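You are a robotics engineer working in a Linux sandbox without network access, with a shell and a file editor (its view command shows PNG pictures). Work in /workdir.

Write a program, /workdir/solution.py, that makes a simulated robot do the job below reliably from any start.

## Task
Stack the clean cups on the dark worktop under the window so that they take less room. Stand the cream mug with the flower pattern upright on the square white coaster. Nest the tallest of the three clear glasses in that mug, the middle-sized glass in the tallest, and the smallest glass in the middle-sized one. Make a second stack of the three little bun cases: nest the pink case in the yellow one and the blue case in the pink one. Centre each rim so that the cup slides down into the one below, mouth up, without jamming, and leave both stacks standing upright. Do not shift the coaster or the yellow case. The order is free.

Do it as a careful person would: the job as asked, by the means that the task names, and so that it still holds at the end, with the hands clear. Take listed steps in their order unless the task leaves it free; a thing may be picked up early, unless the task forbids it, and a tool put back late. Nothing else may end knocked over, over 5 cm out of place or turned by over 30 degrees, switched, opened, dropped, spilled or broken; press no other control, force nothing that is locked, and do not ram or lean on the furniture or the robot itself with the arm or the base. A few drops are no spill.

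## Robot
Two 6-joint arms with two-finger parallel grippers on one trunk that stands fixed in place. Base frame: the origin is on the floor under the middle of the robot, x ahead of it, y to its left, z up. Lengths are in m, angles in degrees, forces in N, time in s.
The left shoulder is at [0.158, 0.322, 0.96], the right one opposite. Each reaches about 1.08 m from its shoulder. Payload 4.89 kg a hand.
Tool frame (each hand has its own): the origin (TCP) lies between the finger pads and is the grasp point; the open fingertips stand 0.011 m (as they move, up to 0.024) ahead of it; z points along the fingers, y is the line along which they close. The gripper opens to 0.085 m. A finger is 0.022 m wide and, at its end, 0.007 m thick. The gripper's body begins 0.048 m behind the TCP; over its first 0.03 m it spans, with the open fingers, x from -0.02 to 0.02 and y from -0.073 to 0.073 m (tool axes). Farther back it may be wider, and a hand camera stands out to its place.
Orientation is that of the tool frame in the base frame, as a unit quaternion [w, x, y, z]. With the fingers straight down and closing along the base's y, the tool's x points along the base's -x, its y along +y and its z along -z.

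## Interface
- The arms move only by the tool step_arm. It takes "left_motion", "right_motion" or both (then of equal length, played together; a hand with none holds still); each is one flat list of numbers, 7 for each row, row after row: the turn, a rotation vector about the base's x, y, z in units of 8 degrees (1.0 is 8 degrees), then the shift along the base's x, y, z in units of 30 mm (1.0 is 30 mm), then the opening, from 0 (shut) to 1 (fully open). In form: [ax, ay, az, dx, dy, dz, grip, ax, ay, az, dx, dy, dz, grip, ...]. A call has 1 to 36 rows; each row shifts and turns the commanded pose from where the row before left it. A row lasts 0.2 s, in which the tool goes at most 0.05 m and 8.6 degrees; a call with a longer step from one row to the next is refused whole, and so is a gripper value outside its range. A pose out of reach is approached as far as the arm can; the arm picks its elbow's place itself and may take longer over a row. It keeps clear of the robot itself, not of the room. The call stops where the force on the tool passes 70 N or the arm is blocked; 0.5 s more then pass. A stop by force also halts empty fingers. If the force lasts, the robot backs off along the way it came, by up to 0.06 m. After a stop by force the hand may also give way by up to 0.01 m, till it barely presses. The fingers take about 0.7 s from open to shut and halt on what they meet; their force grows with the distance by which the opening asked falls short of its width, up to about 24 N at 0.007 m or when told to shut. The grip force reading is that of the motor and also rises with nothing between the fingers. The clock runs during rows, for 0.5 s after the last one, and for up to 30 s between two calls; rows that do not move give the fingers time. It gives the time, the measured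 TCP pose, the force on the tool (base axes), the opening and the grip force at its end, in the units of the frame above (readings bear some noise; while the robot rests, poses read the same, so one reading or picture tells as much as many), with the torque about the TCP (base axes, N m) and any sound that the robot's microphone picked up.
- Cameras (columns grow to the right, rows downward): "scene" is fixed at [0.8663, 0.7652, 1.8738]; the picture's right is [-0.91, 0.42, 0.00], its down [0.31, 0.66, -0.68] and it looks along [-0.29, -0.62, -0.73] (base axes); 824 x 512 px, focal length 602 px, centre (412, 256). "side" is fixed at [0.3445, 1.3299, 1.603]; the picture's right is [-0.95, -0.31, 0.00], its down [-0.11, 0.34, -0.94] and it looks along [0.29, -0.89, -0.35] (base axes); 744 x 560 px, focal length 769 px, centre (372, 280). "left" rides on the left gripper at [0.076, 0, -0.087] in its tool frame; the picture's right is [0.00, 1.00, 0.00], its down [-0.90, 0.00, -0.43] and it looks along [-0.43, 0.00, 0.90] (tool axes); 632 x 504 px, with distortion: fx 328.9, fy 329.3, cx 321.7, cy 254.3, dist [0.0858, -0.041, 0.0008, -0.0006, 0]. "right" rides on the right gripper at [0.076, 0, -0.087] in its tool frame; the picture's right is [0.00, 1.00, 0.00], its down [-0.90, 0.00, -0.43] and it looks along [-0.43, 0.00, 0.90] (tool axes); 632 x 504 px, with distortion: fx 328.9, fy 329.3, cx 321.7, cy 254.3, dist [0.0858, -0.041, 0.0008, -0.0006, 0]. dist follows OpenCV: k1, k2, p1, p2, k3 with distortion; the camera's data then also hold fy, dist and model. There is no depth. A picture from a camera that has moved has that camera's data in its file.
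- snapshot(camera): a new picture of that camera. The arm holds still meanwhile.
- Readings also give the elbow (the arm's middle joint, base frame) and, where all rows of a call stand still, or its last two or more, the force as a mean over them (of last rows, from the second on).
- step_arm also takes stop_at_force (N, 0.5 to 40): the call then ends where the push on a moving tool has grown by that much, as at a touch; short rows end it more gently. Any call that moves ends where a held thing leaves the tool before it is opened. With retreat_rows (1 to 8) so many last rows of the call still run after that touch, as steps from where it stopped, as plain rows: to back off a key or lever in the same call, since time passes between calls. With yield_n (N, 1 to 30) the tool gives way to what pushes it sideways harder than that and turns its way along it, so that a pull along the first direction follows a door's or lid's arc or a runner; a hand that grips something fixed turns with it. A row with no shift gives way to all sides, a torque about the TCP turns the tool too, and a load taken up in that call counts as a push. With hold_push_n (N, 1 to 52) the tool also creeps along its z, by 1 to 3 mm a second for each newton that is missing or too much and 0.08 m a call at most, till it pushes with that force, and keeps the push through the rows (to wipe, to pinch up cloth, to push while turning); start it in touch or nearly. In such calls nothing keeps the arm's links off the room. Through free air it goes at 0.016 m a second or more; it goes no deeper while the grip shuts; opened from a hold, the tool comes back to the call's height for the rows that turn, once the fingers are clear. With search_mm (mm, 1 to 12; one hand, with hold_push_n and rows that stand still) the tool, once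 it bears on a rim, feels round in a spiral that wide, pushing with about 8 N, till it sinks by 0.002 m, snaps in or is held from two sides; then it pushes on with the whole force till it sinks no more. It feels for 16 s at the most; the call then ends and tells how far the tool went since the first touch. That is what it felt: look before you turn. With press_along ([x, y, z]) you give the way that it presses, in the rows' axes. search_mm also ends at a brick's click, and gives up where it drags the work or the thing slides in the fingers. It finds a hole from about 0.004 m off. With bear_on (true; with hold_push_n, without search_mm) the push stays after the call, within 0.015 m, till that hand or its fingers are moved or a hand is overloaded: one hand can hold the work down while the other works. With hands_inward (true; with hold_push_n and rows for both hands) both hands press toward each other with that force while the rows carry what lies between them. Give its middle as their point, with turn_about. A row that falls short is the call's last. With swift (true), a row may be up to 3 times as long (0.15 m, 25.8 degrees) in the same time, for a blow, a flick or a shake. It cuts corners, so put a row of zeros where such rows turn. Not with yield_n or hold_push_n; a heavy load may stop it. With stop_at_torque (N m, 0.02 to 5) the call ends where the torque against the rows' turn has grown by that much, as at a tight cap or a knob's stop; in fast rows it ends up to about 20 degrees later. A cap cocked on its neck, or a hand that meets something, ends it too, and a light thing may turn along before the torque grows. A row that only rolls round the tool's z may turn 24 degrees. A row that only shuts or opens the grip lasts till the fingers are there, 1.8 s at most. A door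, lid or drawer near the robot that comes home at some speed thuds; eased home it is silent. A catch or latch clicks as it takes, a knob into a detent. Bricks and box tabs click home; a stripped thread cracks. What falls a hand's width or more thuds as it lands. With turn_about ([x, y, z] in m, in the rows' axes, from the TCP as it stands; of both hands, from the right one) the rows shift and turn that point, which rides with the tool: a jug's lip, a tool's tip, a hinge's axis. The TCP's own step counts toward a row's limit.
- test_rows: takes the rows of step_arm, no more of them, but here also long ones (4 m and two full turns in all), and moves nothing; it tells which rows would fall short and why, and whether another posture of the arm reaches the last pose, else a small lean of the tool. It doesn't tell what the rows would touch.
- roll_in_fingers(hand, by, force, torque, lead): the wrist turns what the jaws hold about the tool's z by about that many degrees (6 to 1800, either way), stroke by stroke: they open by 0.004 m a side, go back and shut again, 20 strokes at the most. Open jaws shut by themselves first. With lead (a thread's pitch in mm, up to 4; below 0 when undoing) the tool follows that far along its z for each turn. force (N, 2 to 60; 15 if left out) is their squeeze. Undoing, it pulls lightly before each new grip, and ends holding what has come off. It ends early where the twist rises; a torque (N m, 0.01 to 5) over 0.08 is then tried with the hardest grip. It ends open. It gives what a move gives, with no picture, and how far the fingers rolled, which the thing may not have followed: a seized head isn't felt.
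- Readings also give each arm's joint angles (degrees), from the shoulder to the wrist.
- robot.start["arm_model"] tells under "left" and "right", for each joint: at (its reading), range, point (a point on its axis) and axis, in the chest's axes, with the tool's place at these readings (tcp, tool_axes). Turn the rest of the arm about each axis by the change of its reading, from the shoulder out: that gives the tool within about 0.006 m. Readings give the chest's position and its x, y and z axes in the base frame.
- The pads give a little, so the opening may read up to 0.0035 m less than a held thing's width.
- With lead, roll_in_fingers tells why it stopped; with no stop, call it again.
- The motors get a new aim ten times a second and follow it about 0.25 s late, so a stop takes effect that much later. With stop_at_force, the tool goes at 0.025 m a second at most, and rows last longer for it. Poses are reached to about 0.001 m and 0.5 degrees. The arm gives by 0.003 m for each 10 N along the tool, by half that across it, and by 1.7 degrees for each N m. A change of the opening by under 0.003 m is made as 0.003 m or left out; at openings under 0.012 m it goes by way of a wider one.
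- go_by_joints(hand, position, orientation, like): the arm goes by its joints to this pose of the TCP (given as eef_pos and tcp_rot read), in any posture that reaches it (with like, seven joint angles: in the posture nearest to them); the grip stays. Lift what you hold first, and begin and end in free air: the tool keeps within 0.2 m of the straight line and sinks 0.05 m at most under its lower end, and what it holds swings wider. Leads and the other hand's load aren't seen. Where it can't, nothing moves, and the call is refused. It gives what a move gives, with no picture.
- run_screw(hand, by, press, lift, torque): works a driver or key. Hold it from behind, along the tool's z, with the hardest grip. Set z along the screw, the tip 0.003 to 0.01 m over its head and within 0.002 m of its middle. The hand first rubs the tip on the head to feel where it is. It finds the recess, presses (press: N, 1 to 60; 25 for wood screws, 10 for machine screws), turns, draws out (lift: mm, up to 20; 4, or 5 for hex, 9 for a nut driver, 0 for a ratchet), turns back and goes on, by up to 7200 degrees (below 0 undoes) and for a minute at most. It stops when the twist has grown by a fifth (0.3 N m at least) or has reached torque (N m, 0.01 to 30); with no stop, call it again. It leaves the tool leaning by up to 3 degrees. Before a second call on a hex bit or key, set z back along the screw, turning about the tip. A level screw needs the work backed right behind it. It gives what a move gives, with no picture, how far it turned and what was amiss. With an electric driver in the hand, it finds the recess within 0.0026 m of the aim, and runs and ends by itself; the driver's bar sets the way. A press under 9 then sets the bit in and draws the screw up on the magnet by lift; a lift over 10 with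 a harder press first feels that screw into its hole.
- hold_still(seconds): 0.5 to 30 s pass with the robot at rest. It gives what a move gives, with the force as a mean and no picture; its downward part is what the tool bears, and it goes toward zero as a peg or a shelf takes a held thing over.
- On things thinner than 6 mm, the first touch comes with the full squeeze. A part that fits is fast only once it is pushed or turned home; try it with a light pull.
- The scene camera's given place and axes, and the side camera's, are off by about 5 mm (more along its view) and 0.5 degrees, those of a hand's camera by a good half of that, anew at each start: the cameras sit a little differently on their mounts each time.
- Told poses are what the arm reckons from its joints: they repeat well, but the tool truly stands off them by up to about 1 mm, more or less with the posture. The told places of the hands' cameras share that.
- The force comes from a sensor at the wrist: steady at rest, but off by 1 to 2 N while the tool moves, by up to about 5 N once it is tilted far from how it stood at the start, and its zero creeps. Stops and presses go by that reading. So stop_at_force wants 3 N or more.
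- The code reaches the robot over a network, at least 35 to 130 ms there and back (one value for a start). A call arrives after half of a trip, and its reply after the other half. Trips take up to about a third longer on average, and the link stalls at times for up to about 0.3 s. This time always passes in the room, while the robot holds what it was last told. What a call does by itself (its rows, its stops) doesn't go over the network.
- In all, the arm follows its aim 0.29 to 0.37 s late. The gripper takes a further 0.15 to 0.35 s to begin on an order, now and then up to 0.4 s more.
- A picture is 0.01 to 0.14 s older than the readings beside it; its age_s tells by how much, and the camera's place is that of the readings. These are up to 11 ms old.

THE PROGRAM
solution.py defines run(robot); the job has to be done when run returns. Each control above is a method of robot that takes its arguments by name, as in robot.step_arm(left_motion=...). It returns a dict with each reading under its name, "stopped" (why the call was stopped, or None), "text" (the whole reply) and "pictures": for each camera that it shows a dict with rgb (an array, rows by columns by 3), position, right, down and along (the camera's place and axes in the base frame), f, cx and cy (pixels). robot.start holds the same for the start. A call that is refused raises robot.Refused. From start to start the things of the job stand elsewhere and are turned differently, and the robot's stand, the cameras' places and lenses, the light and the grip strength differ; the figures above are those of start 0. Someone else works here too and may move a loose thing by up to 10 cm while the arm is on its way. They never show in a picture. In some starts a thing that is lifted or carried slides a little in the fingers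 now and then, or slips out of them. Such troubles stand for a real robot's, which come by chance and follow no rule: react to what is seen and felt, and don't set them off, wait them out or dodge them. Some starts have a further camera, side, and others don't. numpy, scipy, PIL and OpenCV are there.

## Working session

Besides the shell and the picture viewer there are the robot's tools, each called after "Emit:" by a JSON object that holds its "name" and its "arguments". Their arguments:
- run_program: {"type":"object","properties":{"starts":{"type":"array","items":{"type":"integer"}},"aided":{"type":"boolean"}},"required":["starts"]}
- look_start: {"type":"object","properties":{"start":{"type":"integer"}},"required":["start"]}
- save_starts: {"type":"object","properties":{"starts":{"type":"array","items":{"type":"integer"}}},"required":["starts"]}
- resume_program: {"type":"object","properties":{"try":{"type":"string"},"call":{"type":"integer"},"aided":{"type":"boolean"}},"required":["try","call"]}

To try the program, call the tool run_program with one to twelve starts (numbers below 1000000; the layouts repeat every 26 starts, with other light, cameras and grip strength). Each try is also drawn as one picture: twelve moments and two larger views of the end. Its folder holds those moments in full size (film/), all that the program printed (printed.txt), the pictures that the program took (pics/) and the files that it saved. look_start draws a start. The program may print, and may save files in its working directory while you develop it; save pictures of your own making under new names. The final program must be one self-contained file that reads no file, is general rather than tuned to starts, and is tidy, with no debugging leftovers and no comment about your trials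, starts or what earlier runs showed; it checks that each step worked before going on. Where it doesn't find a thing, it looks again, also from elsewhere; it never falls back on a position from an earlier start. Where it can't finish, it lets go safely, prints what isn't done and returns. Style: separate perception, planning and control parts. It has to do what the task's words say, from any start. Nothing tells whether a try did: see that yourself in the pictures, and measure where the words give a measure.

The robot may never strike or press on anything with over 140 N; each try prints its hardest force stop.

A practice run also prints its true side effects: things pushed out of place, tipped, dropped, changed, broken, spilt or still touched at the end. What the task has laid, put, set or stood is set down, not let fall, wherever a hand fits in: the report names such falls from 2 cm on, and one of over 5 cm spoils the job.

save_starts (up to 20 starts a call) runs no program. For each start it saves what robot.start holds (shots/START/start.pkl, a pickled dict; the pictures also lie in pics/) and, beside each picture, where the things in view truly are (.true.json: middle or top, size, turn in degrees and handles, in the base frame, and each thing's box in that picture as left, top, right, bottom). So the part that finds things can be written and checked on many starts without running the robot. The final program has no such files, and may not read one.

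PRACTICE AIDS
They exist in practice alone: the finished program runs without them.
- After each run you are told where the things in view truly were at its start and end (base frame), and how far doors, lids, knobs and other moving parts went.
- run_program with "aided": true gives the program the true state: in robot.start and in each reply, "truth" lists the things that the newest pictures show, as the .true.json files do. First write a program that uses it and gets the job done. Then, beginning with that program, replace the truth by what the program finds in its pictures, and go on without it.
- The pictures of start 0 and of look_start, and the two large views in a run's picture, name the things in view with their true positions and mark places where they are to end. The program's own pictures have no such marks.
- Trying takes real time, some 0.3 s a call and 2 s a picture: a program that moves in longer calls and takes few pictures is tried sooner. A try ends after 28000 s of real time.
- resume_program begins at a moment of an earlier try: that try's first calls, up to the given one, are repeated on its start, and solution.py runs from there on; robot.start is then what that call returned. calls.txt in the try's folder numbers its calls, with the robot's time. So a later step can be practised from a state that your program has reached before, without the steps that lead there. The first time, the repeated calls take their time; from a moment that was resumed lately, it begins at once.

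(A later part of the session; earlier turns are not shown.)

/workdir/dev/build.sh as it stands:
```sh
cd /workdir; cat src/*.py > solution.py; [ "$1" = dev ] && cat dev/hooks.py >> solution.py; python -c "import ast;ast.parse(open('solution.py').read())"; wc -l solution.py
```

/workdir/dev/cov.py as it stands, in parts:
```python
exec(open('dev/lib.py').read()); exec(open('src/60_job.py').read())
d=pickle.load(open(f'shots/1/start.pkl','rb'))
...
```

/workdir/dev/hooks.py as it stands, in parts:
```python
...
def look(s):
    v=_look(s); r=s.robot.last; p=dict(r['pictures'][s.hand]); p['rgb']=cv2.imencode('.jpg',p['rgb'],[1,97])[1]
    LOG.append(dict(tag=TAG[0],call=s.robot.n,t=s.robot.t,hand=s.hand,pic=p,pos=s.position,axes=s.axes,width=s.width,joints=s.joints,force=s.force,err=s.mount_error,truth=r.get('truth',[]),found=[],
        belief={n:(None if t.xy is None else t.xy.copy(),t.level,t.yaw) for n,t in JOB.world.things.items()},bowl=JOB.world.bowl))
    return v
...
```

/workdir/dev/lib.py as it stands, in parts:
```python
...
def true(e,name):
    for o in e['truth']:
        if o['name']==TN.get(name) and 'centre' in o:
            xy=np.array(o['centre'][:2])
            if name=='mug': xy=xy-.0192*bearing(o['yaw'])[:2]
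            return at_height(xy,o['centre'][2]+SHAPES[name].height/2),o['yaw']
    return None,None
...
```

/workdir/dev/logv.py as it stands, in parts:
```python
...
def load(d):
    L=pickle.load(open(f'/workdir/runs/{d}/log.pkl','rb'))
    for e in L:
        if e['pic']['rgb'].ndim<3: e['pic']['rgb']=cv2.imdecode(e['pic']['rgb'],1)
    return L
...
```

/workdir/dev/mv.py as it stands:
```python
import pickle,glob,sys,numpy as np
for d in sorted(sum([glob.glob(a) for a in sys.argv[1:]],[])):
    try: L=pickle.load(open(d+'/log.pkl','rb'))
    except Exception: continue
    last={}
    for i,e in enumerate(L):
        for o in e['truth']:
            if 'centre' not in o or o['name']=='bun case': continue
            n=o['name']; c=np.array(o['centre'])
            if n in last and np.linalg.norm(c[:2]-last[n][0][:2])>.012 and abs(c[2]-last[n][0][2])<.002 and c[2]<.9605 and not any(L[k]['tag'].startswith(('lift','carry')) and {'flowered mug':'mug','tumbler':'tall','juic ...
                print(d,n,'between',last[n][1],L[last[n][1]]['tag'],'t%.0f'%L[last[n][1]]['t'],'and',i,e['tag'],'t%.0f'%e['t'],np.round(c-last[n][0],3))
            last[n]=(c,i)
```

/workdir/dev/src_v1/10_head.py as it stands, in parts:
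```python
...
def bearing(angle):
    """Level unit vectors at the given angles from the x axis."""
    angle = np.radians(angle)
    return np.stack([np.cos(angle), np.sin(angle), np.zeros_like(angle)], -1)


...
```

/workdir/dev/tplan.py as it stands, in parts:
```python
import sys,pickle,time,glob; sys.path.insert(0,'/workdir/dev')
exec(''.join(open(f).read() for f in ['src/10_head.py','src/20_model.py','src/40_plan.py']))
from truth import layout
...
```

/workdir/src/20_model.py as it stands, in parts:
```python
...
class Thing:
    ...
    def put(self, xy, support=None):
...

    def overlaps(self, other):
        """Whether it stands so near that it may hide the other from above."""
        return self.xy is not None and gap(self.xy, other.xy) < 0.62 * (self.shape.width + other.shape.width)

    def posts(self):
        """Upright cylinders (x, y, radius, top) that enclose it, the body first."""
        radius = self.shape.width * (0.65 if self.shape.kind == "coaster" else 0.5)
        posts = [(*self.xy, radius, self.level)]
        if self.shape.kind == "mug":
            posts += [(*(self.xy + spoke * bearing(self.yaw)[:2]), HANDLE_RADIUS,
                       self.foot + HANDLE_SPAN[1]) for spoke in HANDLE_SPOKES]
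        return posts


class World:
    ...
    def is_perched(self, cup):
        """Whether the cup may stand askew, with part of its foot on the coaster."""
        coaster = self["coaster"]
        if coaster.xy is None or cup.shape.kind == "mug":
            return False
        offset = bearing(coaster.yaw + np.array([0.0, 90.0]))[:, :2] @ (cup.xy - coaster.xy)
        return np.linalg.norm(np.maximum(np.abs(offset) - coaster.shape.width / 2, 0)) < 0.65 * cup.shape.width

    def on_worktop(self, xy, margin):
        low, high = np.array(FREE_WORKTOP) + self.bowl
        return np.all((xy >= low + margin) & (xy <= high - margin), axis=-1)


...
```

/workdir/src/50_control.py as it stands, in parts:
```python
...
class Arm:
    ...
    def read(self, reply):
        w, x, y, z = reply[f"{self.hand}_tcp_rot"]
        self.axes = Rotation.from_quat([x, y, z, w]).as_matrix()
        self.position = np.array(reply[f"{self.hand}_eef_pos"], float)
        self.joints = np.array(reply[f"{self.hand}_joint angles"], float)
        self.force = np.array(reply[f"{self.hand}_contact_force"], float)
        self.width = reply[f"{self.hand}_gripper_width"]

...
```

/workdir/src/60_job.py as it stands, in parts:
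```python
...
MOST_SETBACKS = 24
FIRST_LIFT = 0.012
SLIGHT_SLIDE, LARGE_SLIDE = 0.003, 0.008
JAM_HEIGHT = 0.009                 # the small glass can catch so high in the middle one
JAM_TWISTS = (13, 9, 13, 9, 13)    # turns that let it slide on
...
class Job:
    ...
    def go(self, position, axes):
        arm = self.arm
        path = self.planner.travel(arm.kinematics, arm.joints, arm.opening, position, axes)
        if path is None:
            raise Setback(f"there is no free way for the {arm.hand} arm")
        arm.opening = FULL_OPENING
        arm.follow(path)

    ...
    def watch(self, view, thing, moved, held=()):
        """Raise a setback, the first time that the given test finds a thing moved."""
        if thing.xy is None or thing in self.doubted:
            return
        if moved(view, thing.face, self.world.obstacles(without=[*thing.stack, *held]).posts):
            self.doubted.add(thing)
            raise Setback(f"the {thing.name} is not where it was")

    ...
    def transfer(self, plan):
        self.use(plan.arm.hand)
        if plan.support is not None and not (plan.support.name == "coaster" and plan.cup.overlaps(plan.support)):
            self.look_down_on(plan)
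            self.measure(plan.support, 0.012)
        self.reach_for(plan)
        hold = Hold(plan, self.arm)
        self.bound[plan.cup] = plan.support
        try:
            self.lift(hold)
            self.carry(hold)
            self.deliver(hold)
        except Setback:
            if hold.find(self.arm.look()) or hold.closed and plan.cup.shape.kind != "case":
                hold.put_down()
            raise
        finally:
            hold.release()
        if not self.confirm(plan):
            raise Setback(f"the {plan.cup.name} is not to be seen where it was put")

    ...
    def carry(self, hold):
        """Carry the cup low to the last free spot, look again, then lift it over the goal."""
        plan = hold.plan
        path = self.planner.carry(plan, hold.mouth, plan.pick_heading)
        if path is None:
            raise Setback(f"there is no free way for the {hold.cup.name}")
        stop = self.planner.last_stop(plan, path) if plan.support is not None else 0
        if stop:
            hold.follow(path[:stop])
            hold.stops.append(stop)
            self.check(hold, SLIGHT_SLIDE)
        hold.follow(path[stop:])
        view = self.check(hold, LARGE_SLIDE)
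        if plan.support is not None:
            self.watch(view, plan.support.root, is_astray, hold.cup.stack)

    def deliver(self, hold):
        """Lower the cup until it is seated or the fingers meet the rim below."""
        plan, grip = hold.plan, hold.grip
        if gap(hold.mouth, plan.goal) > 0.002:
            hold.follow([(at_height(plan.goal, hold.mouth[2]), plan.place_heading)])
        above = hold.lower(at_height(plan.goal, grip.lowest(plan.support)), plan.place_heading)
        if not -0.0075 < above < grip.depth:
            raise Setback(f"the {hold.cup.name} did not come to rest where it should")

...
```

```bash
cd /workdir && sed -i "s/if 'centre' not in o or o\['name'\]=='bun case': continue/if 'centre' not in o or o['name'] not in ('flowered mug','tumbler','juice glass','sherry glass','coaster'): continue/" dev/mv.py && python dev/mv.py 'runs/006*' 'runs/00[89]*' | cut -c1-150 | head -30
```

```text
runs/006_start20 tumbler between 13 transfer:middle glass t80 and 14 reach_for:middle glass t82 [0.014 0.055 0.   ]
runs/006_start8 coaster between 45 lift:mug t212 and 46 deliver:mug t216 [ 0.015 -0.084  0.   ]
runs/008_start18 sherry glass between 6 transfer:small glass t35 and 7 reach_for:small glass t38 [ 0.063 -0.015  0.   ]
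runs/008_start19 flowered mug between 13 arrived:small glass t59 and 14 transfer:middle glass t69 [0.096 0.006 0.   ]
runs/008_start5 flowered mug between 28 arrived:middle glass t168 and 29 transfer:tall glass t178 [0.034 0.044 0.   ]
runs/009_start18 tumbler between 15 transfer:middle glass t78 and 16 reach_for:middle glass t80 [ 0.058 -0.028  0.   ]
runs/009_start2 flowered mug between 55 confirm:middle glass t263 and 56 transfer:tall glass t265 [-0.063  0.036  0.   ]
```

```bash
cd /workdir && python - <<'EOF'
p='src/20_model.py'; s=open(p).read()
old=s[s.index("    def overlaps(self, other):"):s.index("    def posts(self):")]
s=s.replace(old,'')
s=s.replace('''        if coaster.xy is None or cup.shape.kind == "mug":
            return False''','''        if coaster.xy is None:
            return False''')
open(p,'w').write(s)
p='src/60_job.py'; s=open(p).read()
s=s.replace('''        if plan.support is not None and not (plan.support.name == "coaster" and plan.cup.overlaps(plan.support)):
''','''        if plan.support is not None:
''')
s=s.replace('''        if not -0.0075 < above < grip.depth:
''','''        least = -0.003 if plan.support is self.world["coaster"] else -0.0075
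        if not least < above < grip.depth:
''')
s=s.replace('''            return False
        cup.put(plan.goal, support)
        return True
''','''            return False
        if support is self.world["coaster"]:
            cup.put(plan.goal)
            self.go(self.arm.position - STEP_BACK * bearing(self.arm.heading), self.arm.axes)
            self.watch(self.arm.look(), support, is_missing)
        cup.put(plan.goal, support)
        return True
''')
s=s.replace('''FIRST_LIFT = 0.012
''','''FIRST_LIFT = 0.012
STEP_BACK = 0.120                  # from there the coaster shows under the mug
''')
open(p,'w').write(s)
EOF
sed -n 1,40p dev/tplan2.py; python - <<'EOF'
import json,glob,numpy as np
for d in sorted(glob.glob('/workdir/shots/*'),key=lambda d:int(d.split('/')[-1])):
    T={}
    for f in glob.glob(d+'/pics/*.true.json'):
        j=json.load(open(f)); j=j if isinstance(j,list) else j.get('things',j)
        for o in j:
            if 'centre' in o: T.setdefault(o['name'],o)
    if 'coaster' not in T or 'flowered mug' not in T: print(d,'?'); continue
    c=T['coaster']; m=T['flowered mug']; b=lambda a:np.array([np.cos(np.radians(a)),np.sin(np.radians(a))])
    xy=np.array(m['centre'][:2])-.0192*b(m['yaw']); off=np.array([b(c['yaw']),b(c['yaw']+90)])@(xy-c['centre'][:2])
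    print(d.split('/')[-1],round(1e3*np.linalg.norm(np.maximum(abs(off)-.0475,0))),end='; ')
EOF
```

```text
import sys,pickle,time,glob; sys.path.insert(0,'/workdir/dev')
exec(''.join(open(f).read() for f in sorted(glob.glob('src/*.py'))))
from truth import layout
d=pickle.load(open('shots/0/start.pkl','rb'))
NM={'mug':'mug','coaster':'coaster','tall':'tall glass','mid':'middle glass','small':'small glass','yellow':'yellow case','pink':'pink case','blue':'blue case'}
EDGE={0:.685,1:.635,2:.635,3:.685,4:.735,5:.685,6:.735,7:.685,8:.685,9:.635,10:.635,11:.735,12:.735,13:.685,14:.635,15:.685,16:.735,17:.685,18:.685,19:.635,20:.735,21:.685,22:.685,23:.635,24:.635,25:.685}
class R: start=d
def trial(k):
    rs=np.random.RandomState(k); s=k%26; L=layout(s); J=Job(R); w=J.world
    for a,n in NM.items(): w[n].xy=L[a]
    w['mug'].yaw=L['mugyaw']; w['coaster'].yaw=L['cyaw']; w.bowl=np.array([EDGE[s]+.423,-.176 if s==14 else -.126]); note=''
    if k>=26:
        th=w[list(SHAPES)[rs.randint(8)]]
        for _ in range(200):
            xy=th.xy+rs.uniform(.04,.1)*bearing(rs.uniform(0,360))[:2]
            if w.room_for(th,xy[None])[0]>(.0 if th.name in('mug','coaster') else .008) and w.on_worktop(xy,.04): th.put(xy); note=f'{th.name} {np.round(xy,2)}'; break
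    out=[]; t=time.time(); worst=0; ex=0
    for _ in range(12):
        t1=time.time(); pl=J.next_transfer(); worst=max(worst,time.time()-t1)
        if pl is None: break
        path=J.planner.carry(pl,pl.cup.mouth,pl.pick_heading); stop=J.planner.last_stop(pl,path)
        m=np.array([p[0] for p in path]); n=unit(np.array([-1,1])*(pl.goal-pl.cup.xy)[::-1]); bow=np.abs((m[:,:2]-pl.cup.xy)@n).max()
        out.append(pl.cup.name[:2]+('*' if pl.support is None else '')+(f'~{bow*100:.0f}' if bow>.01 else '')+('' if stop else '!')+(f'c{pl.cost:.0f}' if pl.cost>8 else ''))
        pl.cup.yaw+=pl.place_heading-pl.pick_heading; pl.cup.put(pl.goal,pl.support)
    return k,note,out,[x[0] for x in J.open_steps],worst
if __name__=='__main__':
    from multiprocessing import Pool
    cv2.setNumThreads(1)
    Rs=Pool(2).map(trial,range(int(sys.argv[1]),int(sys.argv[2])))
    for k,note,out,left,t in Rs:
        if k<8 or left or any('*' in o for o in out): print(k,k%26,note,' '.join(out),left or '',f'{t:.1f}s')
    print(len(Rs),'unfinished',sum(bool(r[3]) for r in Rs),'max time',max(r[4] for r in Rs))
0 179; 1 115; 2 326; 3 152; 4 136; 5 244; 6 371; 7 161; 8 205; 9 244; 10 225; 11 289; 12 267; 13 113; 14 251; 15 145; 16 149; 17 85; 18 117; 19 104; 20 112; 21 183; 22 175; 23 184; 24 157; 25 269; 
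```

```bash
cd /workdir && python dev/tplan2.py 0 26 | tail -3 && sh dev/build.sh dev
```

```text
6 6  sm~4 mi! ta~4 pi~4 bl mu~4  0.1s
7 7  sm~4 mi~13 ta~4 pi! bl! mu!  0.1s
26 unfinished 0 max time 0.1053929328918457
1529 solution.py
```

Emit:
{"name": "run_program", "arguments": {"starts": [26,27,28,30,31,33,34,36,37,39,41,42], "aided": true}}

```text
start 26: the program ran to its end; ended at 247 s after 163 calls; force stops 0; side effects: none; picture: runs/010_start26/film.png
truly, at the start (base frame, m): flowered mug middle [0.825, 0.261, 0.959], turned 147.0 degrees; coaster middle [0.889, 0.029, 0.912], turned 11.0 degrees; tumbler middle [0.768, 0.068, 0.96], turned -144.0 degrees; sill mug top [0.841, 0.251, 0.916], turned 147.0 degrees; juice glass middle [0.809, -0.103, 0.95], turned -117.0 degrees; tumbler top [0.768, 0.068, 0.919], turned -144.0 degrees; sherry glass middle [0.793, -0.225, 0.945], turned 53.0 degrees; juice glass top [0.809, -0.103, 0.919], turned -117.0 degrees; bun case middle [0.926, -0.324, 0.926], turned -143.0 degrees; bun case top [0.79, -0.37, 0.914], turned 60.0 degrees; bun case middle [0.916, -0.164, 0.926], turned -142.0 degrees; bun case top [0.926, -0.324, 0.914], turned -143.0 degrees; microwave stop button middle [0.818, -0.482, 1.341], slid to -0.0 (shut 0.0, open 0.002); microwave time dial middle [0.796, -0.473, 1.437], turned to 0.0 degrees (shut 0.0, open 330.0); bun case middle [0.79, -0.37, 0.926], turned 60.0 degrees
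truly, at the end (base frame, m): flowered mug middle [0.876, 0.043, 0.964], turned 134.0 degrees; coaster middle [0.889, 0.029, 0.912], turned 11.0 degrees; tumbler middle [0.89, 0.029, 0.971], turned -142.0 degrees; sill mug top [0.889, 0.03, 0.921], turned 134.0 degrees; juice glass middle [0.891, 0.028, 0.97], turned -105.0 degrees; tumbler top [0.89, 0.029, 0.93], turned -142.0 degrees; sherry glass middle [0.891, 0.028, 0.975], turned 75.0 degrees; juice glass top [0.891, 0.028, 0.939], turned -105.0 degrees; bun case middle [0.789, -0.371, 0.939], turned -146.0 degrees; bun case top [0.789, -0.371, 0.914], turned 60.0 degrees; bun case middle [0.789, -0.371, 0.952], turned -153.0 degrees; bun case top [0.789, -0.371, 0.928], turned -146.0 degrees; microwave stop button middle [0.818, -0.482, 1.341], slid to -0.0 (shut 0.0, open 0.002); bun case middle [0.789, -0.371, 0.926], turned 60.0 degrees; microwave time dial middle [0.796, -0.473, 1.437], turned to 0.0 degrees (shut 0.0, open 330.0)
truly, parts that move: microwave stop button slides from 0 (shut) to 2 (open) mm: -0 at the start, -0 to -0 on the way, -0 at the end; microwave time dial turns from 0 (shut) to 330 (open) degrees: 0 at the start, 0 to 0 on the way, 0 at the end; washing machine soap drawer slides from 0 (shut) to 200 (open) mm: 0 at the start, 0 to 0 on the way, 0 at the end; washing machine start button slides from 0 (shut) to 2 (open) mm: -0 at the start, -0 to -0 on the way, -0 at the end; washing machine program dial turns from 0 (shut) to 315 (open) degrees: -0 at the start, -0 to -0 on the way, -0 at the end; washing machine power button slides from 0 (shut) to 2 (open) mm: -0 at the start, -0 to -0 on the way, -0 at the end
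  [39/14] transfer:middle glass Trying again: the middle glass is not where it was.

start 27: the program ran to its end; ended at 295 s after 184 calls; force stops 0; side effects: none; picture: runs/010_start27/film.png
truly, at the start (base frame, m): flowered mug middle [0.864, 0.244, 0.959], turned 139.0 degrees; coaster middle [0.951, 0.075, 0.912], turned -85.0 degrees; tumbler middle [0.79, 0.07, 0.96], turned -62.0 degrees; sill mug top [0.878, 0.232, 0.916], turned 139.0 degrees; juice glass middle [0.904, -0.046, 0.95], turned 84.0 degrees; tumbler top [0.79, 0.07, 0.919], turned -62.0 degrees; sherry glass middle [0.806, -0.221, 0.945], turned -162.0 degrees; juice glass top [0.904, -0.046, 0.919], turned 84.0 degrees; bun case middle [0.925, -0.313, 0.926], turned -39.0 degrees; bun case top [0.692, -0.282, 0.914], turned 138.0 degrees; bun case middle [0.755, -0.128, 0.926], turned -73.0 degrees; bun case top [0.925, -0.313, 0.914], turned -39.0 degrees
truly, at the end (base frame, m): flowered mug middle [0.937, 0.088, 0.964], turned 135.0 degrees; coaster middle [0.951, 0.075, 0.912], turned -85.0 degrees; tumbler middle [0.951, 0.075, 0.971], turned -58.0 degrees; sill mug top [0.95, 0.075, 0.921], turned 135.0 degrees; juice glass middle [0.953, 0.074, 0.97], turned 101.0 degrees; tumbler top [0.951, 0.075, 0.93], turned -58.0 degrees; sherry glass middle [0.953, 0.074, 0.975], turned -130.0 degrees; juice glass top [0.953, 0.074, 0.939], turned 101.0 degrees; bun case middle [0.691, -0.283, 0.938], turned -36.0 degrees; bun case top [0.691, -0.283, 0.914], turned 138.0 degrees; bun case middle [0.691, -0.283, 0.95], turned -90.0 degrees; bun case top [0.691, -0.283, 0.926], turned -36.0 degrees; microwave start button middle [0.724, -0.482, 1.341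], slid to -0.0 (shut 0.0, open 0.002); microwave stop button middle [0.768, -0.482, 1.341], slid to -0.0 (shut 0.0, open 0.002); bun case middle [0.691, -0.283, 0.926], turned 138.0 degrees; microwave time dial middle [0.746, -0.473, 1.437], turned to 0.0 degrees (shut 0.0, open 330.0)
truly, parts that move: washing machine soap drawer slides from 0 (shut) to 200 (open) mm: 0 at the start, 0 to 0 on the way, 0 at the end; microwave start button slides from 0 (shut) to 2 (open) mm: -0 at the start, -0 to -0 on the way, -0 at the end; microwave stop button slides from 0 (shut) to 2 (open) mm: -0 at the start, -0 to -0 on the way, -0 at the end; microwave time dial turns from 0 (shut) to 330 (open) degrees: 0 at the start, 0 to 0 on the way, 0 at the end; washing machine program dial turns from 0 (shut) to 315 (open) degrees: -0 at the start, -0 to -0 on the way, -0 at the end; washing machine power button slides from 0 (shut) to 2 (open) mm: -0 at the start, -0 to -0 on the way, -0 at the end
  [79] above deliver:tall glass 86.1
  [79/31] deliver:tall glass Trying again: the tall glass did not come to rest where it should.

start 28: the program ran to its end; ended at 208 s after 144 calls; force stops 0; side effects: none; picture: runs/010_start28/film.png
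truly, at the start (base frame, m): flowered mug middle [0.87, 0.235, 0.959], turned 76.0 degrees; coaster middle [0.706, -0.143, 0.912], turned 19.0 degrees; tumbler middle [0.745, 0.09, 0.96], turned 56.0 degrees; sill mug top [0.865, 0.217, 0.916], turned 76.0 degrees; juice glass middle [0.723, 0.202, 0.95], turned 105.0 degrees; tumbler top [0.745, 0.09, 0.919], turned 56.0 degrees; sherry glass middle [0.864, -0.158, 0.945], turned 159.0 degrees; juice glass top [0.723, 0.202, 0.919], turned 105.0 degrees; bun case middle [0.924, -0.349, 0.926], turned 147.0 degrees; bun case top [0.76, -0.277, 0.914], turned -155.0 degrees; bun case middle [0.706, -0.012, 0.926], turned -174.0 degrees; bun case top [0.924, -0.349, 0.914], turned 147.0 degrees; bun case middle [0.76, -0.277, 0.926], turned -155.0 degrees
truly, at the end (base frame, m): flowered mug middle [0.717, -0.128, 0.964], turned 52.0 degrees; coaster middle [0.706, -0.143, 0.912], turned 19.0 degrees; tumbler middle [0.707, -0.144, 0.971], turned 43.0 degrees; sill mug top [0.706, -0.143, 0.921], turned 52.0 degrees; juice glass middle [0.708, -0.145, 0.97], turned 83.0 degrees; tumbler top [0.707, -0.144, 0.93], turned 43.0 degrees; sherry glass middle [0.708, -0.145, 0.975], turned 160.0 degrees; juice glass top [0.708, -0.145, 0.939], turned 83.0 degrees; bun case middle [0.76, -0.27, 0.938], turned 153.0 degrees; bun case top [0.76, -0.27, 0.914], turned -153.0 degrees; bun case middle [0.76, -0.27, 0.95], turned 163.0 degrees; bun case top [0.76, -0.27, 0.926], turned 153.0 degrees; bun case middle [0.76, -0.27, 0.926], turned -153.0 degrees; washing machine start button middle [0.609, -0.318, 0.762], slid to -0.0 (shut 0.0, open 0.002)
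truly, parts that move: washing machine soap drawer slides from 0 (shut) to 200 (open) mm: 0 at the start, 0 to 0 on the way, 0 at the end; washing machine start button slides from 0 (shut) to 2 (open) mm: -0 at the start, -0 to -0 on the way, -0 at the end; washing machine power button slides from 0 (shut) to 2 (open) mm: -0 at the start, -0 to -0 on the way, -0 at the end; washing machine program dial turns from 0 (shut) to 315 (open) degrees: -0 at the start, -0 to -0 on the way, -0 at the end

start 30: the program ran to its end; ended at 240 s after 160 calls; force stops 0; side effects: none; picture: runs/010_start30/film.png
truly, at the start (base frame, m): flowered mug middle [1.006, 0.166, 0.959], turned 80.0 degrees; coaster middle [0.819, 0.076, 0.912], turned -135.0 degrees; tumbler middle [0.864, 0.217, 0.96], turned -154.0 degrees; sill mug top [1.003, 0.148, 0.916], turned 80.0 degrees; juice glass middle [0.875, -0.09, 0.95], turned -113.0 degrees; tumbler top [0.864, 0.217, 0.919], turned -154.0 degrees; sherry glass middle [0.76, -0.249, 0.945], turned 24.0 degrees; juice glass top [0.875, -0.09, 0.919], turned -113.0 degrees; bun case middle [0.944, -0.245, 0.926], turned 120.0 degrees; bun case top [0.84, -0.347, 0.914], turned 158.0 degrees; bun case middle [1.027, -0.36, 0.926], turned -120.0 degrees; bun case top [0.944, -0.245, 0.914], turned 120.0 degrees
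truly, at the end (base frame, m): flowered mug middle [0.815, 0.094, 0.964], turned 103.0 degrees; coaster middle [0.819, 0.076, 0.912], turned -135.0 degrees; tumbler middle [0.821, 0.076, 0.971], turned -141.0 degrees; sill mug top [0.82, 0.076, 0.921], turned 103.0 degrees; juice glass middle [0.821, 0.076, 0.97], turned -87.0 degrees; tumbler top [0.821, 0.076, 0.93], turned -141.0 degrees; sherry glass middle [0.821, 0.076, 0.975], turned 93.0 degrees; juice glass top [0.821, 0.076, 0.939], turned -87.0 degrees; bun case middle [0.839, -0.348, 0.938], turned 118.0 degrees; bun case top [0.839, -0.348, 0.914], turned 157.0 degrees; bun case middle [0.84, -0.348, 0.95], turned -115.0 degrees; bun case top [0.839, -0.348, 0.926], turned 118.0 degrees; microwave start button middle [0.824, -0.482, 1.341], slid to -0.0 (shut 0.0, open 0.002); microwave stop button middle [0.868, -0.482, 1.341], slid to -0.0 (shut 0.0, open 0.002); bun case middle [0.839, -0.348, 0.926], turned 157.0 degrees; microwave time dial middle [0.846, -0.473, 1.437], turned to 0.0 degrees (shut 0.0, open 330.0)
truly, parts that move: washing machine soap drawer slides from 0 (shut) to 200 (open) mm: 0 at the start, 0 to 0 on the way, 0 at the end; washing machine program dial turns from 0 (shut) to 315 (open) degrees: -0 at the start, -0 to -0 on the way, -0 at the end; microwave start button slides from 0 (shut) to 2 (open) mm: -0 at the start, -0 to -0 on the way, -0 at the end; microwave stop button slides from 0 (shut) to 2 (open) mm: -0 at the start, -0 to -0 on the way, -0 at the end; microwave time dial turns from 0 (shut) to 330 (open) degrees: 0 at the start, 0 to 0 on the way, 0 at the end; washing machine power button slides from 0 (shut) to 2 (open) mm: -0 at the start, -0 to -0 on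 the way, -0 at the end
  jam 0.0496
  jam 0.0493
  jam 0.0496

start 31: the program ran to its end; ended at 328 s after 185 calls; force stops 0; side effects: none; picture: runs/010_start31/film.png
truly, at the start (base frame, m): flowered mug middle [0.924, 0.22, 0.959], turned 160.0 degrees; coaster middle [0.891, -0.093, 0.912], turned 132.0 degrees; tumbler middle [0.737, 0.132, 0.96], turned 137.0 degrees; sill mug top [0.941, 0.214, 0.916], turned 160.0 degrees; juice glass middle [0.73, 0.014, 0.95], turned 157.0 degrees; tumbler top [0.737, 0.132, 0.919], turned 137.0 degrees; sherry glass middle [0.766, -0.146, 0.945], turned 165.0 degrees; juice glass top [0.73, 0.014, 0.919], turned 157.0 degrees; bun case middle [0.966, -0.307, 0.926], turned 165.0 degrees; bun case top [0.737, -0.364, 0.914], turned 47.0 degrees; bun case middle [0.855, -0.273, 0.926], turned 103.0 degrees; bun case top [0.966, -0.307, 0.914], turned 165.0 degrees; microwave start button middle [0.774, -0.482, 1.341], slid to -0.0 (shut 0.0, open 0.002); microwave stop button middle [0.818, -0.482, 1.341], slid to -0.0 (shut 0.0, open 0.002); bun case middle [0.737, -0.364, 0.926], turned 47.0 degrees
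truly, at the end (base frame, m): flowered mug middle [0.883, -0.086, 0.964], turned 144.0 degrees; coaster middle [0.892, -0.094, 0.912], turned 132.0 degrees; tumbler middle [0.899, -0.097, 0.971], turned 130.0 degrees; sill mug top [0.898, -0.097, 0.921], turned 144.0 degrees; juice glass middle [0.899, -0.097, 0.97], turned 158.0 degrees; tumbler top [0.899, -0.097, 0.93], turned 130.0 degrees; sherry glass middle [0.899, -0.097, 0.975], turned 158.0 degrees; juice glass top [0.899, -0.097, 0.939], turned 158.0 degrees; bun case middle [0.736, -0.364, 0.94], turned 160.0 degrees; bun case top [0.736, -0.364, 0.914], turned 47.0 degrees; bun case middle [0.736, -0.364, 0.954], turned 92.0 degrees; bun case top [0.737, -0.364, 0.928], turned 160.0 degrees; microwave start button middle [0.774, -0.482, 1.341], slid to -0.0 (shut 0.0, open 0.002); bun case middle [0.736, -0.364, 0.926], turned 47.0 degrees; microwave stop button middle [0.818, -0.482, 1.341], slid to -0.0 (shut 0.0, open 0.002)
truly, parts that move: microwave start button slides from 0 (shut) to 2 (open) mm: -0 at the start, -0 to -0 on the way, -0 at the end; microwave stop button slides from 0 (shut) to 2 (open) mm: -0 at the start, -0 to -0 on the way, -0 at the end; washing machine soap drawer slides from 0 (shut) to 200 (open) mm: 0 at the start, 0 to 0 on the way, 0 at the end; washing machine start button slides from 0 (shut) to 2 (open) mm: -0 at the start, -0 to -0 on the way, -0 at the end; washing machine program dial turns from 0 (shut) to 315 (open) degrees: -0 at the start, -0 to -0 on the way, -0 at the end; washing machine power button slides from 0 (shut) to 2 (open) mm: -0 at the start, -0 to -0 on the way, -0 at the end
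  [29/12] carry:small glass Trying again: stopped in row 11 (left hand): the held thing left the tool.
  weak 6 ['small glass 0.20']
  weak 12 ['small glass none']
  jam 0.049

start 33: the program ran to its end; ended at 311 s after 175 calls; force stops 0; side effects: none; picture: runs/010_start33/film.png
truly, at the start (base frame, m): flowered mug middle [0.817, 0.104, 0.959], turned 146.0 degrees; coaster middle [1.036, 0.145, 0.912], turned 10.0 degrees; tumbler middle [0.737, 0.274, 0.96], turned 133.0 degrees; sill mug top [0.832, 0.094, 0.916], turned 146.0 degrees; juice glass middle [0.873, -0.012, 0.95], turned -14.0 degrees; tumbler top [0.737, 0.274, 0.919], turned 133.0 degrees; sherry glass middle [0.791, -0.112, 0.945], turned 17.0 degrees; juice glass top [0.873, -0.012, 0.919], turned -14.0 degrees; bun case middle [0.889, -0.357, 0.926], turned -178.0 degrees; bun case top [0.783, -0.369, 0.914], turned -44.0 degrees; bun case middle [0.807, -0.248, 0.926], turned -170.0 degrees; bun case top [0.889, -0.357, 0.914], turned -178.0 degrees
truly, at the end (base frame, m): flowered mug middle [1.019, 0.156, 0.964], turned 149.0 degrees; coaster middle [1.036, 0.145, 0.912], turned 10.0 degrees; tumbler middle [1.037, 0.146, 0.971], turned 123.0 degrees; sill mug top [1.035, 0.146, 0.921], turned 149.0 degrees; juice glass middle [1.037, 0.144, 0.97], turned 4.0 degrees; tumbler top [1.037, 0.146, 0.93], turned 123.0 degrees; sherry glass middle [1.037, 0.144, 0.975], turned 4.0 degrees; juice glass top [1.037, 0.144, 0.939], turned 4.0 degrees; bun case middle [0.782, -0.37, 0.938], turned 177.0 degrees; bun case top [0.782, -0.37, 0.914], turned -44.0 degrees; bun case middle [0.782, -0.37, 0.951], turned 174.0 degrees; bun case top [0.782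, -0.37, 0.927], turned 177.0 degrees; microwave start button middle [0.774, -0.482, 1.341], slid to -0.0 (shut 0.0, open 0.002); microwave stop button middle [0.818, -0.482, 1.341], slid to -0.0 (shut 0.0, open 0.002); bun case middle [0.782, -0.37, 0.926], turned -44.0 degrees; microwave time dial middle [0.796, -0.473, 1.437], turned to 0.0 degrees (shut 0.0, open 330.0)
truly, parts that move: washing machine soap drawer slides from 0 (shut) to 200 (open) mm: 0 at the start, 0 to 0 on the way, 0 at the end; washing machine program dial turns from 0 (shut) to 315 (open) degrees: -0 at the start, -0 to -0 on the way, -0 at the end; microwave start button slides from 0 (shut) to 2 (open) mm: -0 at the start, -0 to -0 on the way, -0 at the end; microwave stop button slides from 0 (shut) to 2 (open) mm: -0 at the start, -0 to -0 on the way, -0 at the end; microwave time dial turns from 0 (shut) to 330 (open) degrees: 0 at the start, 0 to 0 on the way, 0 at the end; washing machine power button slides from 0 (shut) to 2 (open) mm: -0 at the start, -0 to -0 on the way, -0 at the end; washing machine start button slides from 0 (shut) to 2 (open) mm: -0 at the start, -0 to -0 on the way, -0 at the end
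  [15/6] transfer:small glass Trying again: the middle glass is not where it was.
  weak 6 ['coaster 0.25']

start 34: the program ran to its end; ended at 229 s after 145 calls; force stops 0; side effects: none; picture: runs/010_start34/film.png
truly, at the start (base frame, m): flowered mug middle [0.92, 0.382, 0.959], turned 27.0 degrees; coaster middle [0.932, 0.121, 0.912], turned 102.0 degrees; tumbler middle [0.731, 0.107, 0.96], turned -56.0 degrees; sill mug top [0.903, 0.374, 0.916], turned 27.0 degrees; juice glass middle [0.785, -0.206, 0.95], turned -176.0 degrees; tumbler top [0.731, 0.107, 0.919], turned -56.0 degrees; sherry glass middle [0.847, -0.112, 0.945], turned -96.0 degrees; juice glass top [0.785, -0.206, 0.919], turned -176.0 degrees; bun case middle [0.873, -0.228, 0.926], turned 90.0 degrees; bun case top [0.902, -0.324, 0.914], turned 81.0 degrees; bun case middle [0.92, -0.14, 0.926], turned -180.0 degrees; bun case top [0.873, -0.228, 0.914], turned 90.0 degrees; microwave start button middle [0.774, -0.482, 1.341], slid to -0.0 (shut 0.0, open 0.002); microwave stop button middle [0.818, -0.482, 1.341], slid to -0.0 (shut 0.0, open 0.002); microwave time dial middle [0.796, -0.473, 1.437], turned to 0.0 degrees (shut 0.0, open 330.0)
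truly, at the end (base frame, m): flowered mug middle [0.95, 0.125, 0.964], turned 10.0 degrees; coaster middle [0.932, 0.121, 0.912], turned 101.0 degrees; tumbler middle [0.931, 0.122, 0.971], turned -51.0 degrees; sill mug top [0.932, 0.122, 0.921], turned 10.0 degrees; juice glass middle [0.929, 0.121, 0.97], turned -153.0 degrees; tumbler top [0.931, 0.122, 0.93], turned -51.0 degrees; sherry glass middle [0.929, 0.121, 0.975], turned -76.0 degrees; juice glass top [0.929, 0.121, 0.939], turned -153.0 degrees; bun case middle [0.902, -0.325, 0.938], turned 82.0 degrees; bun case top [0.902, -0.325, 0.914], turned 81.0 degrees; bun case middle [0.901, -0.325, 0.951], turned 167.0 degrees; bun case top [0.902, -0.324, 0.927], turned 82.0 degrees; microwave start button middle [0.774, -0.482, 1.341], slid to -0.0 (shut 0.0, open 0.002); microwave stop button middle [0.818, -0.482, 1.341], slid to -0.0 (shut 0.0, open 0.002); microwave time dial middle [0.796, -0.473, 1.437], turned to 0.0 degrees (shut 0.0, open 330.0)
truly, parts that move: microwave start button slides from 0 (shut) to 2 (open) mm: -0 at the start, -0 to -0 on the way, -0 at the end; microwave stop button slides from 0 (shut) to 2 (open) mm: -0 at the start, -0 to -0 on the way, -0 at the end; microwave time dial turns from 0 (shut) to 330 (open) degrees: 0 at the start, 0 to 0 on the way, 0 at the end; washing machine soap drawer slides from 0 (shut) to 200 (open) mm: 0 at the start, 0 to 0 on the way, 0 at the end; washing machine program dial turns from 0 (shut) to 315 (open) degrees: -0 at the start, -0 to -0 on the way, -0 at the end

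start 36: the program ran to its end; ended at 227 s after 143 calls; force stops 0; side effects: none; picture: runs/010_start36/film.png
truly, at the start (base frame, m): flowered mug middle [0.873, 0.201, 0.959], turned -163.0 degrees; coaster middle [0.86, -0.078, 0.912], turned -72.0 degrees; tumbler middle [0.69, 0.095, 0.96], turned 159.0 degrees; sill mug top [0.891, 0.207, 0.916], turned -163.0 degrees; juice glass middle [0.721, -0.003, 0.95], turned -41.0 degrees; tumbler top [0.69, 0.095, 0.919], turned 159.0 degrees; sherry glass middle [0.694, -0.123, 0.945], turned -79.0 degrees; juice glass top [0.721, -0.003, 0.919], turned -41.0 degrees; bun case middle [0.722, -0.342, 0.926], turned 84.0 degrees; bun case top [0.824, -0.383, 0.914], turned 45.0 degrees; bun case middle [0.89, -0.252, 0.926], turned 77.0 degrees; bun case top [0.722, -0.342, 0.914], turned 84.0 degrees; microwave start button middle [0.724, -0.482, 1.341], slid to -0.0 (shut 0.0, open 0.002); microwave stop button middle [0.768, -0.482, 1.341], slid to -0.0 (shut 0.0, open 0.002); microwave time dial middle [0.746, -0.473, 1.437], turned to 0.0 degrees (shut 0.0, open 330.0)
truly, at the end (base frame, m): flowered mug middle [0.841, -0.077, 0.964], turned 179.0 degrees; coaster middle [0.86, -0.078, 0.912], turned -72.0 degrees; tumbler middle [0.861, -0.078, 0.971], turned 149.0 degrees; sill mug top [0.859, -0.078, 0.921], turned 179.0 degrees; juice glass middle [0.862, -0.079, 0.97], turned -43.0 degrees; tumbler top [0.861, -0.078, 0.93], turned 149.0 degrees; sherry glass middle [0.862, -0.079, 0.975], turned -69.0 degrees; juice glass top [0.862, -0.079, 0.939], turned -43.0 degrees; bun case middle [0.823, -0.384, 0.938], turned 81.0 degrees; bun case top [0.823, -0.384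, 0.914], turned 43.0 degrees; bun case middle [0.823, -0.384, 0.95], turned 72.0 degrees; bun case top [0.823, -0.384, 0.926], turned 81.0 degrees; microwave start button middle [0.724, -0.482, 1.341], slid to -0.0 (shut 0.0, open 0.002); microwave stop button middle [0.768, -0.482, 1.341], slid to -0.0 (shut 0.0, open 0.002); microwave time dial middle [0.746, -0.473, 1.437], turned to 0.0 degrees (shut 0.0, open 330.0); bun case middle [0.823, -0.384, 0.926], turned 43.0 degrees
truly, parts that move: microwave start button slides from 0 (shut) to 2 (open) mm: -0 at the start, -0 to -0 on the way, -0 at the end; microwave stop button slides from 0 (shut) to 2 (open) mm: -0 at the start, -0 to -0 on the way, -0 at the end; microwave time dial turns from 0 (shut) to 330 (open) degrees: 0 at the start, 0 to 0 on the way, 0 at the end; washing machine soap drawer slides from 0 (shut) to 200 (open) mm: 0 at the start, 0 to 0 on the way, 0 at the end; washing machine program dial turns from 0 (shut) to 315 (open) degrees: -0 at the start, -0 to -0 on the way, -0 at the end; toaster cancel button slides from 0 (shut) to 2 (open) mm: -0 at the start, -0 to -0 on the way, -0 at the end

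start 37: the program ran to its end; ended at 373 s after 214 calls; force stops 0; side effects: none; picture: runs/010_start37/film.png
truly, at the start (base frame, m): flowered mug middle [1.01, 0.316, 0.959], turned 31.0 degrees; coaster middle [0.944, -0.026, 0.912], turned 79.0 degrees; tumbler middle [0.771, 0.05, 0.96], turned 83.0 degrees; sill mug top [0.994, 0.307, 0.916], turned 31.0 degrees; juice glass middle [0.788, -0.057, 0.95], turned -167.0 degrees; tumbler top [0.771, 0.05, 0.919], turned 83.0 degrees; sherry glass middle [0.882, -0.19, 0.945], turned -51.0 degrees; juice glass top [0.788, -0.057, 0.919], turned -167.0 degrees; bun case middle [0.993, -0.381, 0.926], turned -155.0 degrees; bun case top [0.854, -0.373, 0.914], turned -77.0 degrees; bun case middle [0.979, -0.137, 0.926], turned 101.0 degrees; bun case top [0.993, -0.381, 0.914], turned -155.0 degrees; microwave start button middle [0.824, -0.482, 1.341], slid to -0.0 (shut 0.0, open 0.002); microwave stop button middle [0.868, -0.482, 1.341], slid to -0.0 (shut 0.0, open 0.002)
truly, at the end (base frame, m): flowered mug middle [0.962, -0.021, 0.964], turned 12.0 degrees; coaster middle [0.944, -0.026, 0.912], turned 79.0 degrees; tumbler middle [0.943, -0.025, 0.971], turned 83.0 degrees; sill mug top [0.943, -0.025, 0.921], turned 12.0 degrees; juice glass middle [0.942, -0.024, 0.97], turned -160.0 degrees; tumbler top [0.943, -0.025, 0.93], turned 83.0 degrees; sherry glass middle [0.942, -0.024, 0.975], turned -31.0 degrees; juice glass top [0.942, -0.024, 0.939], turned -160.0 degrees; bun case middle [0.853, -0.373, 0.939], turned -153.0 degrees; bun case top [0.854, -0.373, 0.914], turned -76.0 degrees; bun case middle [0.854, -0.373, 0.952], turned 85.0 degrees; bun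 case top [0.853, -0.373, 0.927], turned -153.0 degrees; microwave start button middle [0.824, -0.482, 1.341], slid to -0.0 (shut 0.0, open 0.002); microwave stop button middle [0.868, -0.482, 1.341], slid to -0.0 (shut 0.0, open 0.002); microwave time dial middle [0.846, -0.473, 1.437], turned to 0.0 degrees (shut 0.0, open 330.0); bun case middle [0.854, -0.373, 0.926], turned -76.0 degrees
truly, parts that move: microwave start button slides from 0 (shut) to 2 (open) mm: -0 at the start, -0 to -0 on the way, -0 at the end; microwave stop button slides from 0 (shut) to 2 (open) mm: -0 at the start, -0 to -0 on the way, -0 at the end; washing machine soap drawer slides from 0 (shut) to 200 (open) mm: 0 at the start, 0 to 0 on the way, 0 at the end; washing machine program dial turns from 0 (shut) to 315 (open) degrees: -0 at the start, -0 to -0 on the way, -0 at the end; microwave time dial turns from 0 (shut) to 330 (open) degrees: 0 at the start, 0 to 0 on the way, 0 at the end; washing machine power button slides from 0 (shut) to 2 (open) mm: -0 at the start, -0 to -0 on the way, -0 at the end; washing machine start button slides from 0 (shut) to 2 (open) mm: -0 at the start, -0 to -0 on the way, -0 at the end
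  [17/7] reach_for:small glass Trying again: the small glass is not where it was.
  [43/19] carry:small glass Trying again: stopped in row 6 (left hand): the held thing left the tool.
  jam 0.0497

start 39: the program ran to its end; ended at 225 s after 147 calls; force stops 0; side effects: none; picture: runs/010_start39/film.png
truly, at the start (base frame, m): flowered mug middle [0.921, 0.247, 0.959], turned -154.0 degrees; coaster middle [0.983, 0.081, 0.912], turned -30.0 degrees; tumbler middle [0.771, 0.182, 0.96], turned 18.0 degrees; sill mug top [0.938, 0.255, 0.916], turned -154.0 degrees; juice glass middle [0.784, -0.016, 0.95], turned 72.0 degrees; tumbler top [0.771, 0.182, 0.919], turned 18.0 degrees; sherry glass middle [0.767, -0.256, 0.945], turned 73.0 degrees; juice glass top [0.784, -0.016, 0.919], turned 72.0 degrees; bun case middle [0.935, -0.27, 0.926], turned 10.0 degrees; bun case top [0.794, -0.367, 0.914], turned 42.0 degrees; bun case middle [0.906, -0.171, 0.926], turned 36.0 degrees; bun case top [0.935, -0.27, 0.914], turned 10.0 degrees
truly, at the end (base frame, m): flowered mug middle [0.964, 0.076, 0.964], turned -165.0 degrees; coaster middle [0.983, 0.081, 0.912], turned -30.0 degrees; tumbler middle [0.983, 0.081, 0.971], turned 16.0 degrees; sill mug top [0.982, 0.081, 0.921], turned -165.0 degrees; juice glass middle [0.982, 0.08, 0.97], turned 80.0 degrees; tumbler top [0.983, 0.081, 0.93], turned 16.0 degrees; sherry glass middle [0.982, 0.08, 0.975], turned 105.0 degrees; juice glass top [0.982, 0.08, 0.939], turned 80.0 degrees; bun case middle [0.793, -0.367, 0.938], turned 5.0 degrees; bun case top [0.793, -0.367, 0.914], turned 43.0 degrees; bun case middle [0.793, -0.367, 0.952], turned 26.0 degrees; bun case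 top [0.792, -0.367, 0.926], turned 5.0 degrees; microwave start button middle [0.774, -0.482, 1.341], slid to -0.0 (shut 0.0, open 0.002); microwave stop button middle [0.818, -0.482, 1.341], slid to -0.0 (shut 0.0, open 0.002); microwave time dial middle [0.796, -0.473, 1.437], turned to 0.0 degrees (shut 0.0, open 330.0); bun case middle [0.793, -0.367, 0.926], turned 43.0 degrees
truly, parts that move: washing machine soap drawer slides from 0 (shut) to 200 (open) mm: 0 at the start, 0 to 0 on the way, 0 at the end; washing machine program dial turns from 0 (shut) to 315 (open) degrees: -0 at the start, -0 to -0 on the way, -0 at the end; microwave start button slides from 0 (shut) to 2 (open) mm: -0 at the start, -0 to -0 on the way, -0 at the end; microwave stop button slides from 0 (shut) to 2 (open) mm: -0 at the start, -0 to -0 on the way, -0 at the end; microwave time dial turns from 0 (shut) to 330 (open) degrees: 0 at the start, 0 to 0 on the way, 0 at the end

start 41: the program ran to its end; ended at 262 s after 170 calls; force stops 0; side effects: none; picture: runs/010_start41/film.png
truly, at the start (base frame, m): flowered mug middle [1.037, 0.149, 0.959], turned 157.0 degrees; coaster middle [0.904, -0.006, 0.912], turned 99.0 degrees; tumbler middle [0.811, 0.27, 0.96], turned -163.0 degrees; sill mug top [1.054, 0.142, 0.916], turned 157.0 degrees; juice glass middle [0.783, 0.119, 0.95], turned 58.0 degrees; tumbler top [0.811, 0.27, 0.919], turned -163.0 degrees; sherry glass middle [0.722, -0.184, 0.945], turned 171.0 degrees; juice glass top [0.783, 0.119, 0.919], turned 58.0 degrees; bun case middle [0.856, -0.333, 0.926], turned -132.0 degrees; bun case top [0.733, -0.262, 0.914], turned -178.0 degrees; bun case middle [0.929, -0.166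, 0.926], turned -167.0 degrees; bun case top [0.856, -0.333, 0.914], turned -132.0 degrees
truly, at the end (base frame, m): flowered mug middle [0.887, 0.005, 0.964], turned 146.0 degrees; coaster middle [0.904, -0.006, 0.912], turned 99.0 degrees; tumbler middle [0.904, -0.006, 0.971], turned 174.0 degrees; sill mug top [0.903, -0.005, 0.921], turned 146.0 degrees; juice glass middle [0.905, -0.007, 0.97], turned 43.0 degrees; tumbler top [0.904, -0.006, 0.93], turned 174.0 degrees; sherry glass middle [0.905, -0.007, 0.975], turned 172.0 degrees; juice glass top [0.905, -0.007, 0.939], turned 43.0 degrees; bun case middle [0.73, -0.263, 0.938], turned -123.0 degrees; bun case top [0.73, -0.263, 0.914], turned -178.0 degrees; bun case middle [0.731, -0.263, 0.951], turned -171.0 degrees; bun case top [0.73, -0.263, 0.926], turned -123.0 degrees; microwave start button middle [0.774, -0.482, 1.341], slid to -0.0 (shut 0.0, open 0.002); bun case middle [0.73, -0.263, 0.926], turned -178.0 degrees; microwave stop button middle [0.818, -0.482, 1.341], slid to -0.0 (shut 0.0, open 0.002); microwave time dial middle [0.796, -0.473, 1.437], turned to 0.0 degrees (shut 0.0, open 330.0)
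truly, parts that move: washing machine soap drawer slides from 0 (shut) to 200 (open) mm: 0 at the start, 0 to 0 on the way, 0 at the end; microwave start button slides from 0 (shut) to 2 (open) mm: -0 at the start, -0 to -0 on the way, -0 at the end; microwave stop button slides from 0 (shut) to 2 (open) mm: -0 at the start, -0 to -0 on the way, -0 at the end; microwave time dial turns from 0 (shut) to 330 (open) degrees: 0 at the start, 0 to 0 on the way, 0 at the end; washing machine program dial turns from 0 (shut) to 315 (open) degrees: -0 at the start, -0 to -0 on the way, -0 at the end
  [89/35] reach_for:pink case Trying again: the pink case is not where it was.

start 42: the program ran to its end; ended at 252 s after 152 calls; force stops 0; side effects: none; picture: runs/010_start42/film.png
truly, at the start (base frame, m): flowered mug middle [0.828, 0.158, 0.959], turned 151.0 degrees; coaster middle [0.892, -0.055, 0.912], turned -10.0 degrees; tumbler middle [0.99, 0.127, 0.96], turned -27.0 degrees; sill mug top [0.844, 0.149, 0.916], turned 151.0 degrees; juice glass middle [0.794, -0.102, 0.95], turned 87.0 degrees; tumbler top [0.99, 0.127, 0.919], turned -27.0 degrees; sherry glass middle [0.885, -0.221, 0.945], turned 9.0 degrees; juice glass top [0.794, -0.102, 0.919], turned 87.0 degrees; bun case middle [1.011, -0.399, 0.926], turned 156.0 degrees; bun case top [0.809, -0.315, 0.914], turned 127.0 degrees; bun case middle [1.014, 0.005, 0.926], turned -98.0 degrees; bun case top [1.011, -0.399, 0.914], turned 156.0 degrees
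truly, at the end (base frame, m): flowered mug middle [0.877, -0.042, 0.964], turned 141.0 degrees; coaster middle [0.892, -0.055, 0.912], turned -10.0 degrees; tumbler middle [0.893, -0.054, 0.971], turned -34.0 degrees; sill mug top [0.891, -0.054, 0.921], turned 141.0 degrees; juice glass middle [0.894, -0.052, 0.97], turned 96.0 degrees; tumbler top [0.893, -0.054, 0.93], turned -34.0 degrees; sherry glass middle [0.894, -0.052, 0.975], turned 45.0 degrees; juice glass top [0.894, -0.052, 0.939], turned 96.0 degrees; bun case middle [0.808, -0.316, 0.938], turned 167.0 degrees; bun case top [0.808, -0.316, 0.914], turned 128.0 degrees; bun case middle [0.809, -0.316, 0.951], turned -115.0 degrees; bun case top [0.808, -0.316, 0.926], turned 167.0 degrees; microwave start button middle [0.824, -0.532, 1.341], slid to -0.0 (shut 0.0, open 0.002); bun case middle [0.808, -0.316, 0.926], turned 128.0 degrees; microwave stop button middle [0.868, -0.532, 1.341], slid to -0.0 (shut 0.0, open 0.002)
truly, parts that move: washing machine soap drawer slides from 0 (shut) to 200 (open) mm: 0 at the start, 0 to 0 on the way, 0 at the end; washing machine program dial turns from 0 (shut) to 315 (open) degrees: -0 at the start, -0 to -0 on the way, -0 at the end; microwave start button slides from 0 (shut) to 2 (open) mm: -0 at the start, -0 to -0 on the way, -0 at the end; microwave stop button slides from 0 (shut) to 2 (open) mm: -0 at the start, -0 to -0 on the way, -0 at the end; washing machine power button slides from 0 (shut) to 2 (open) mm: -0 at the start, -0 to -0 on the way, -0 at the end; washing machine start button slides from 0 (shut) to 2 (open) mm: -0 at the start, -0 to -0 on the way, -0 at the end
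  jam 0.0496
```

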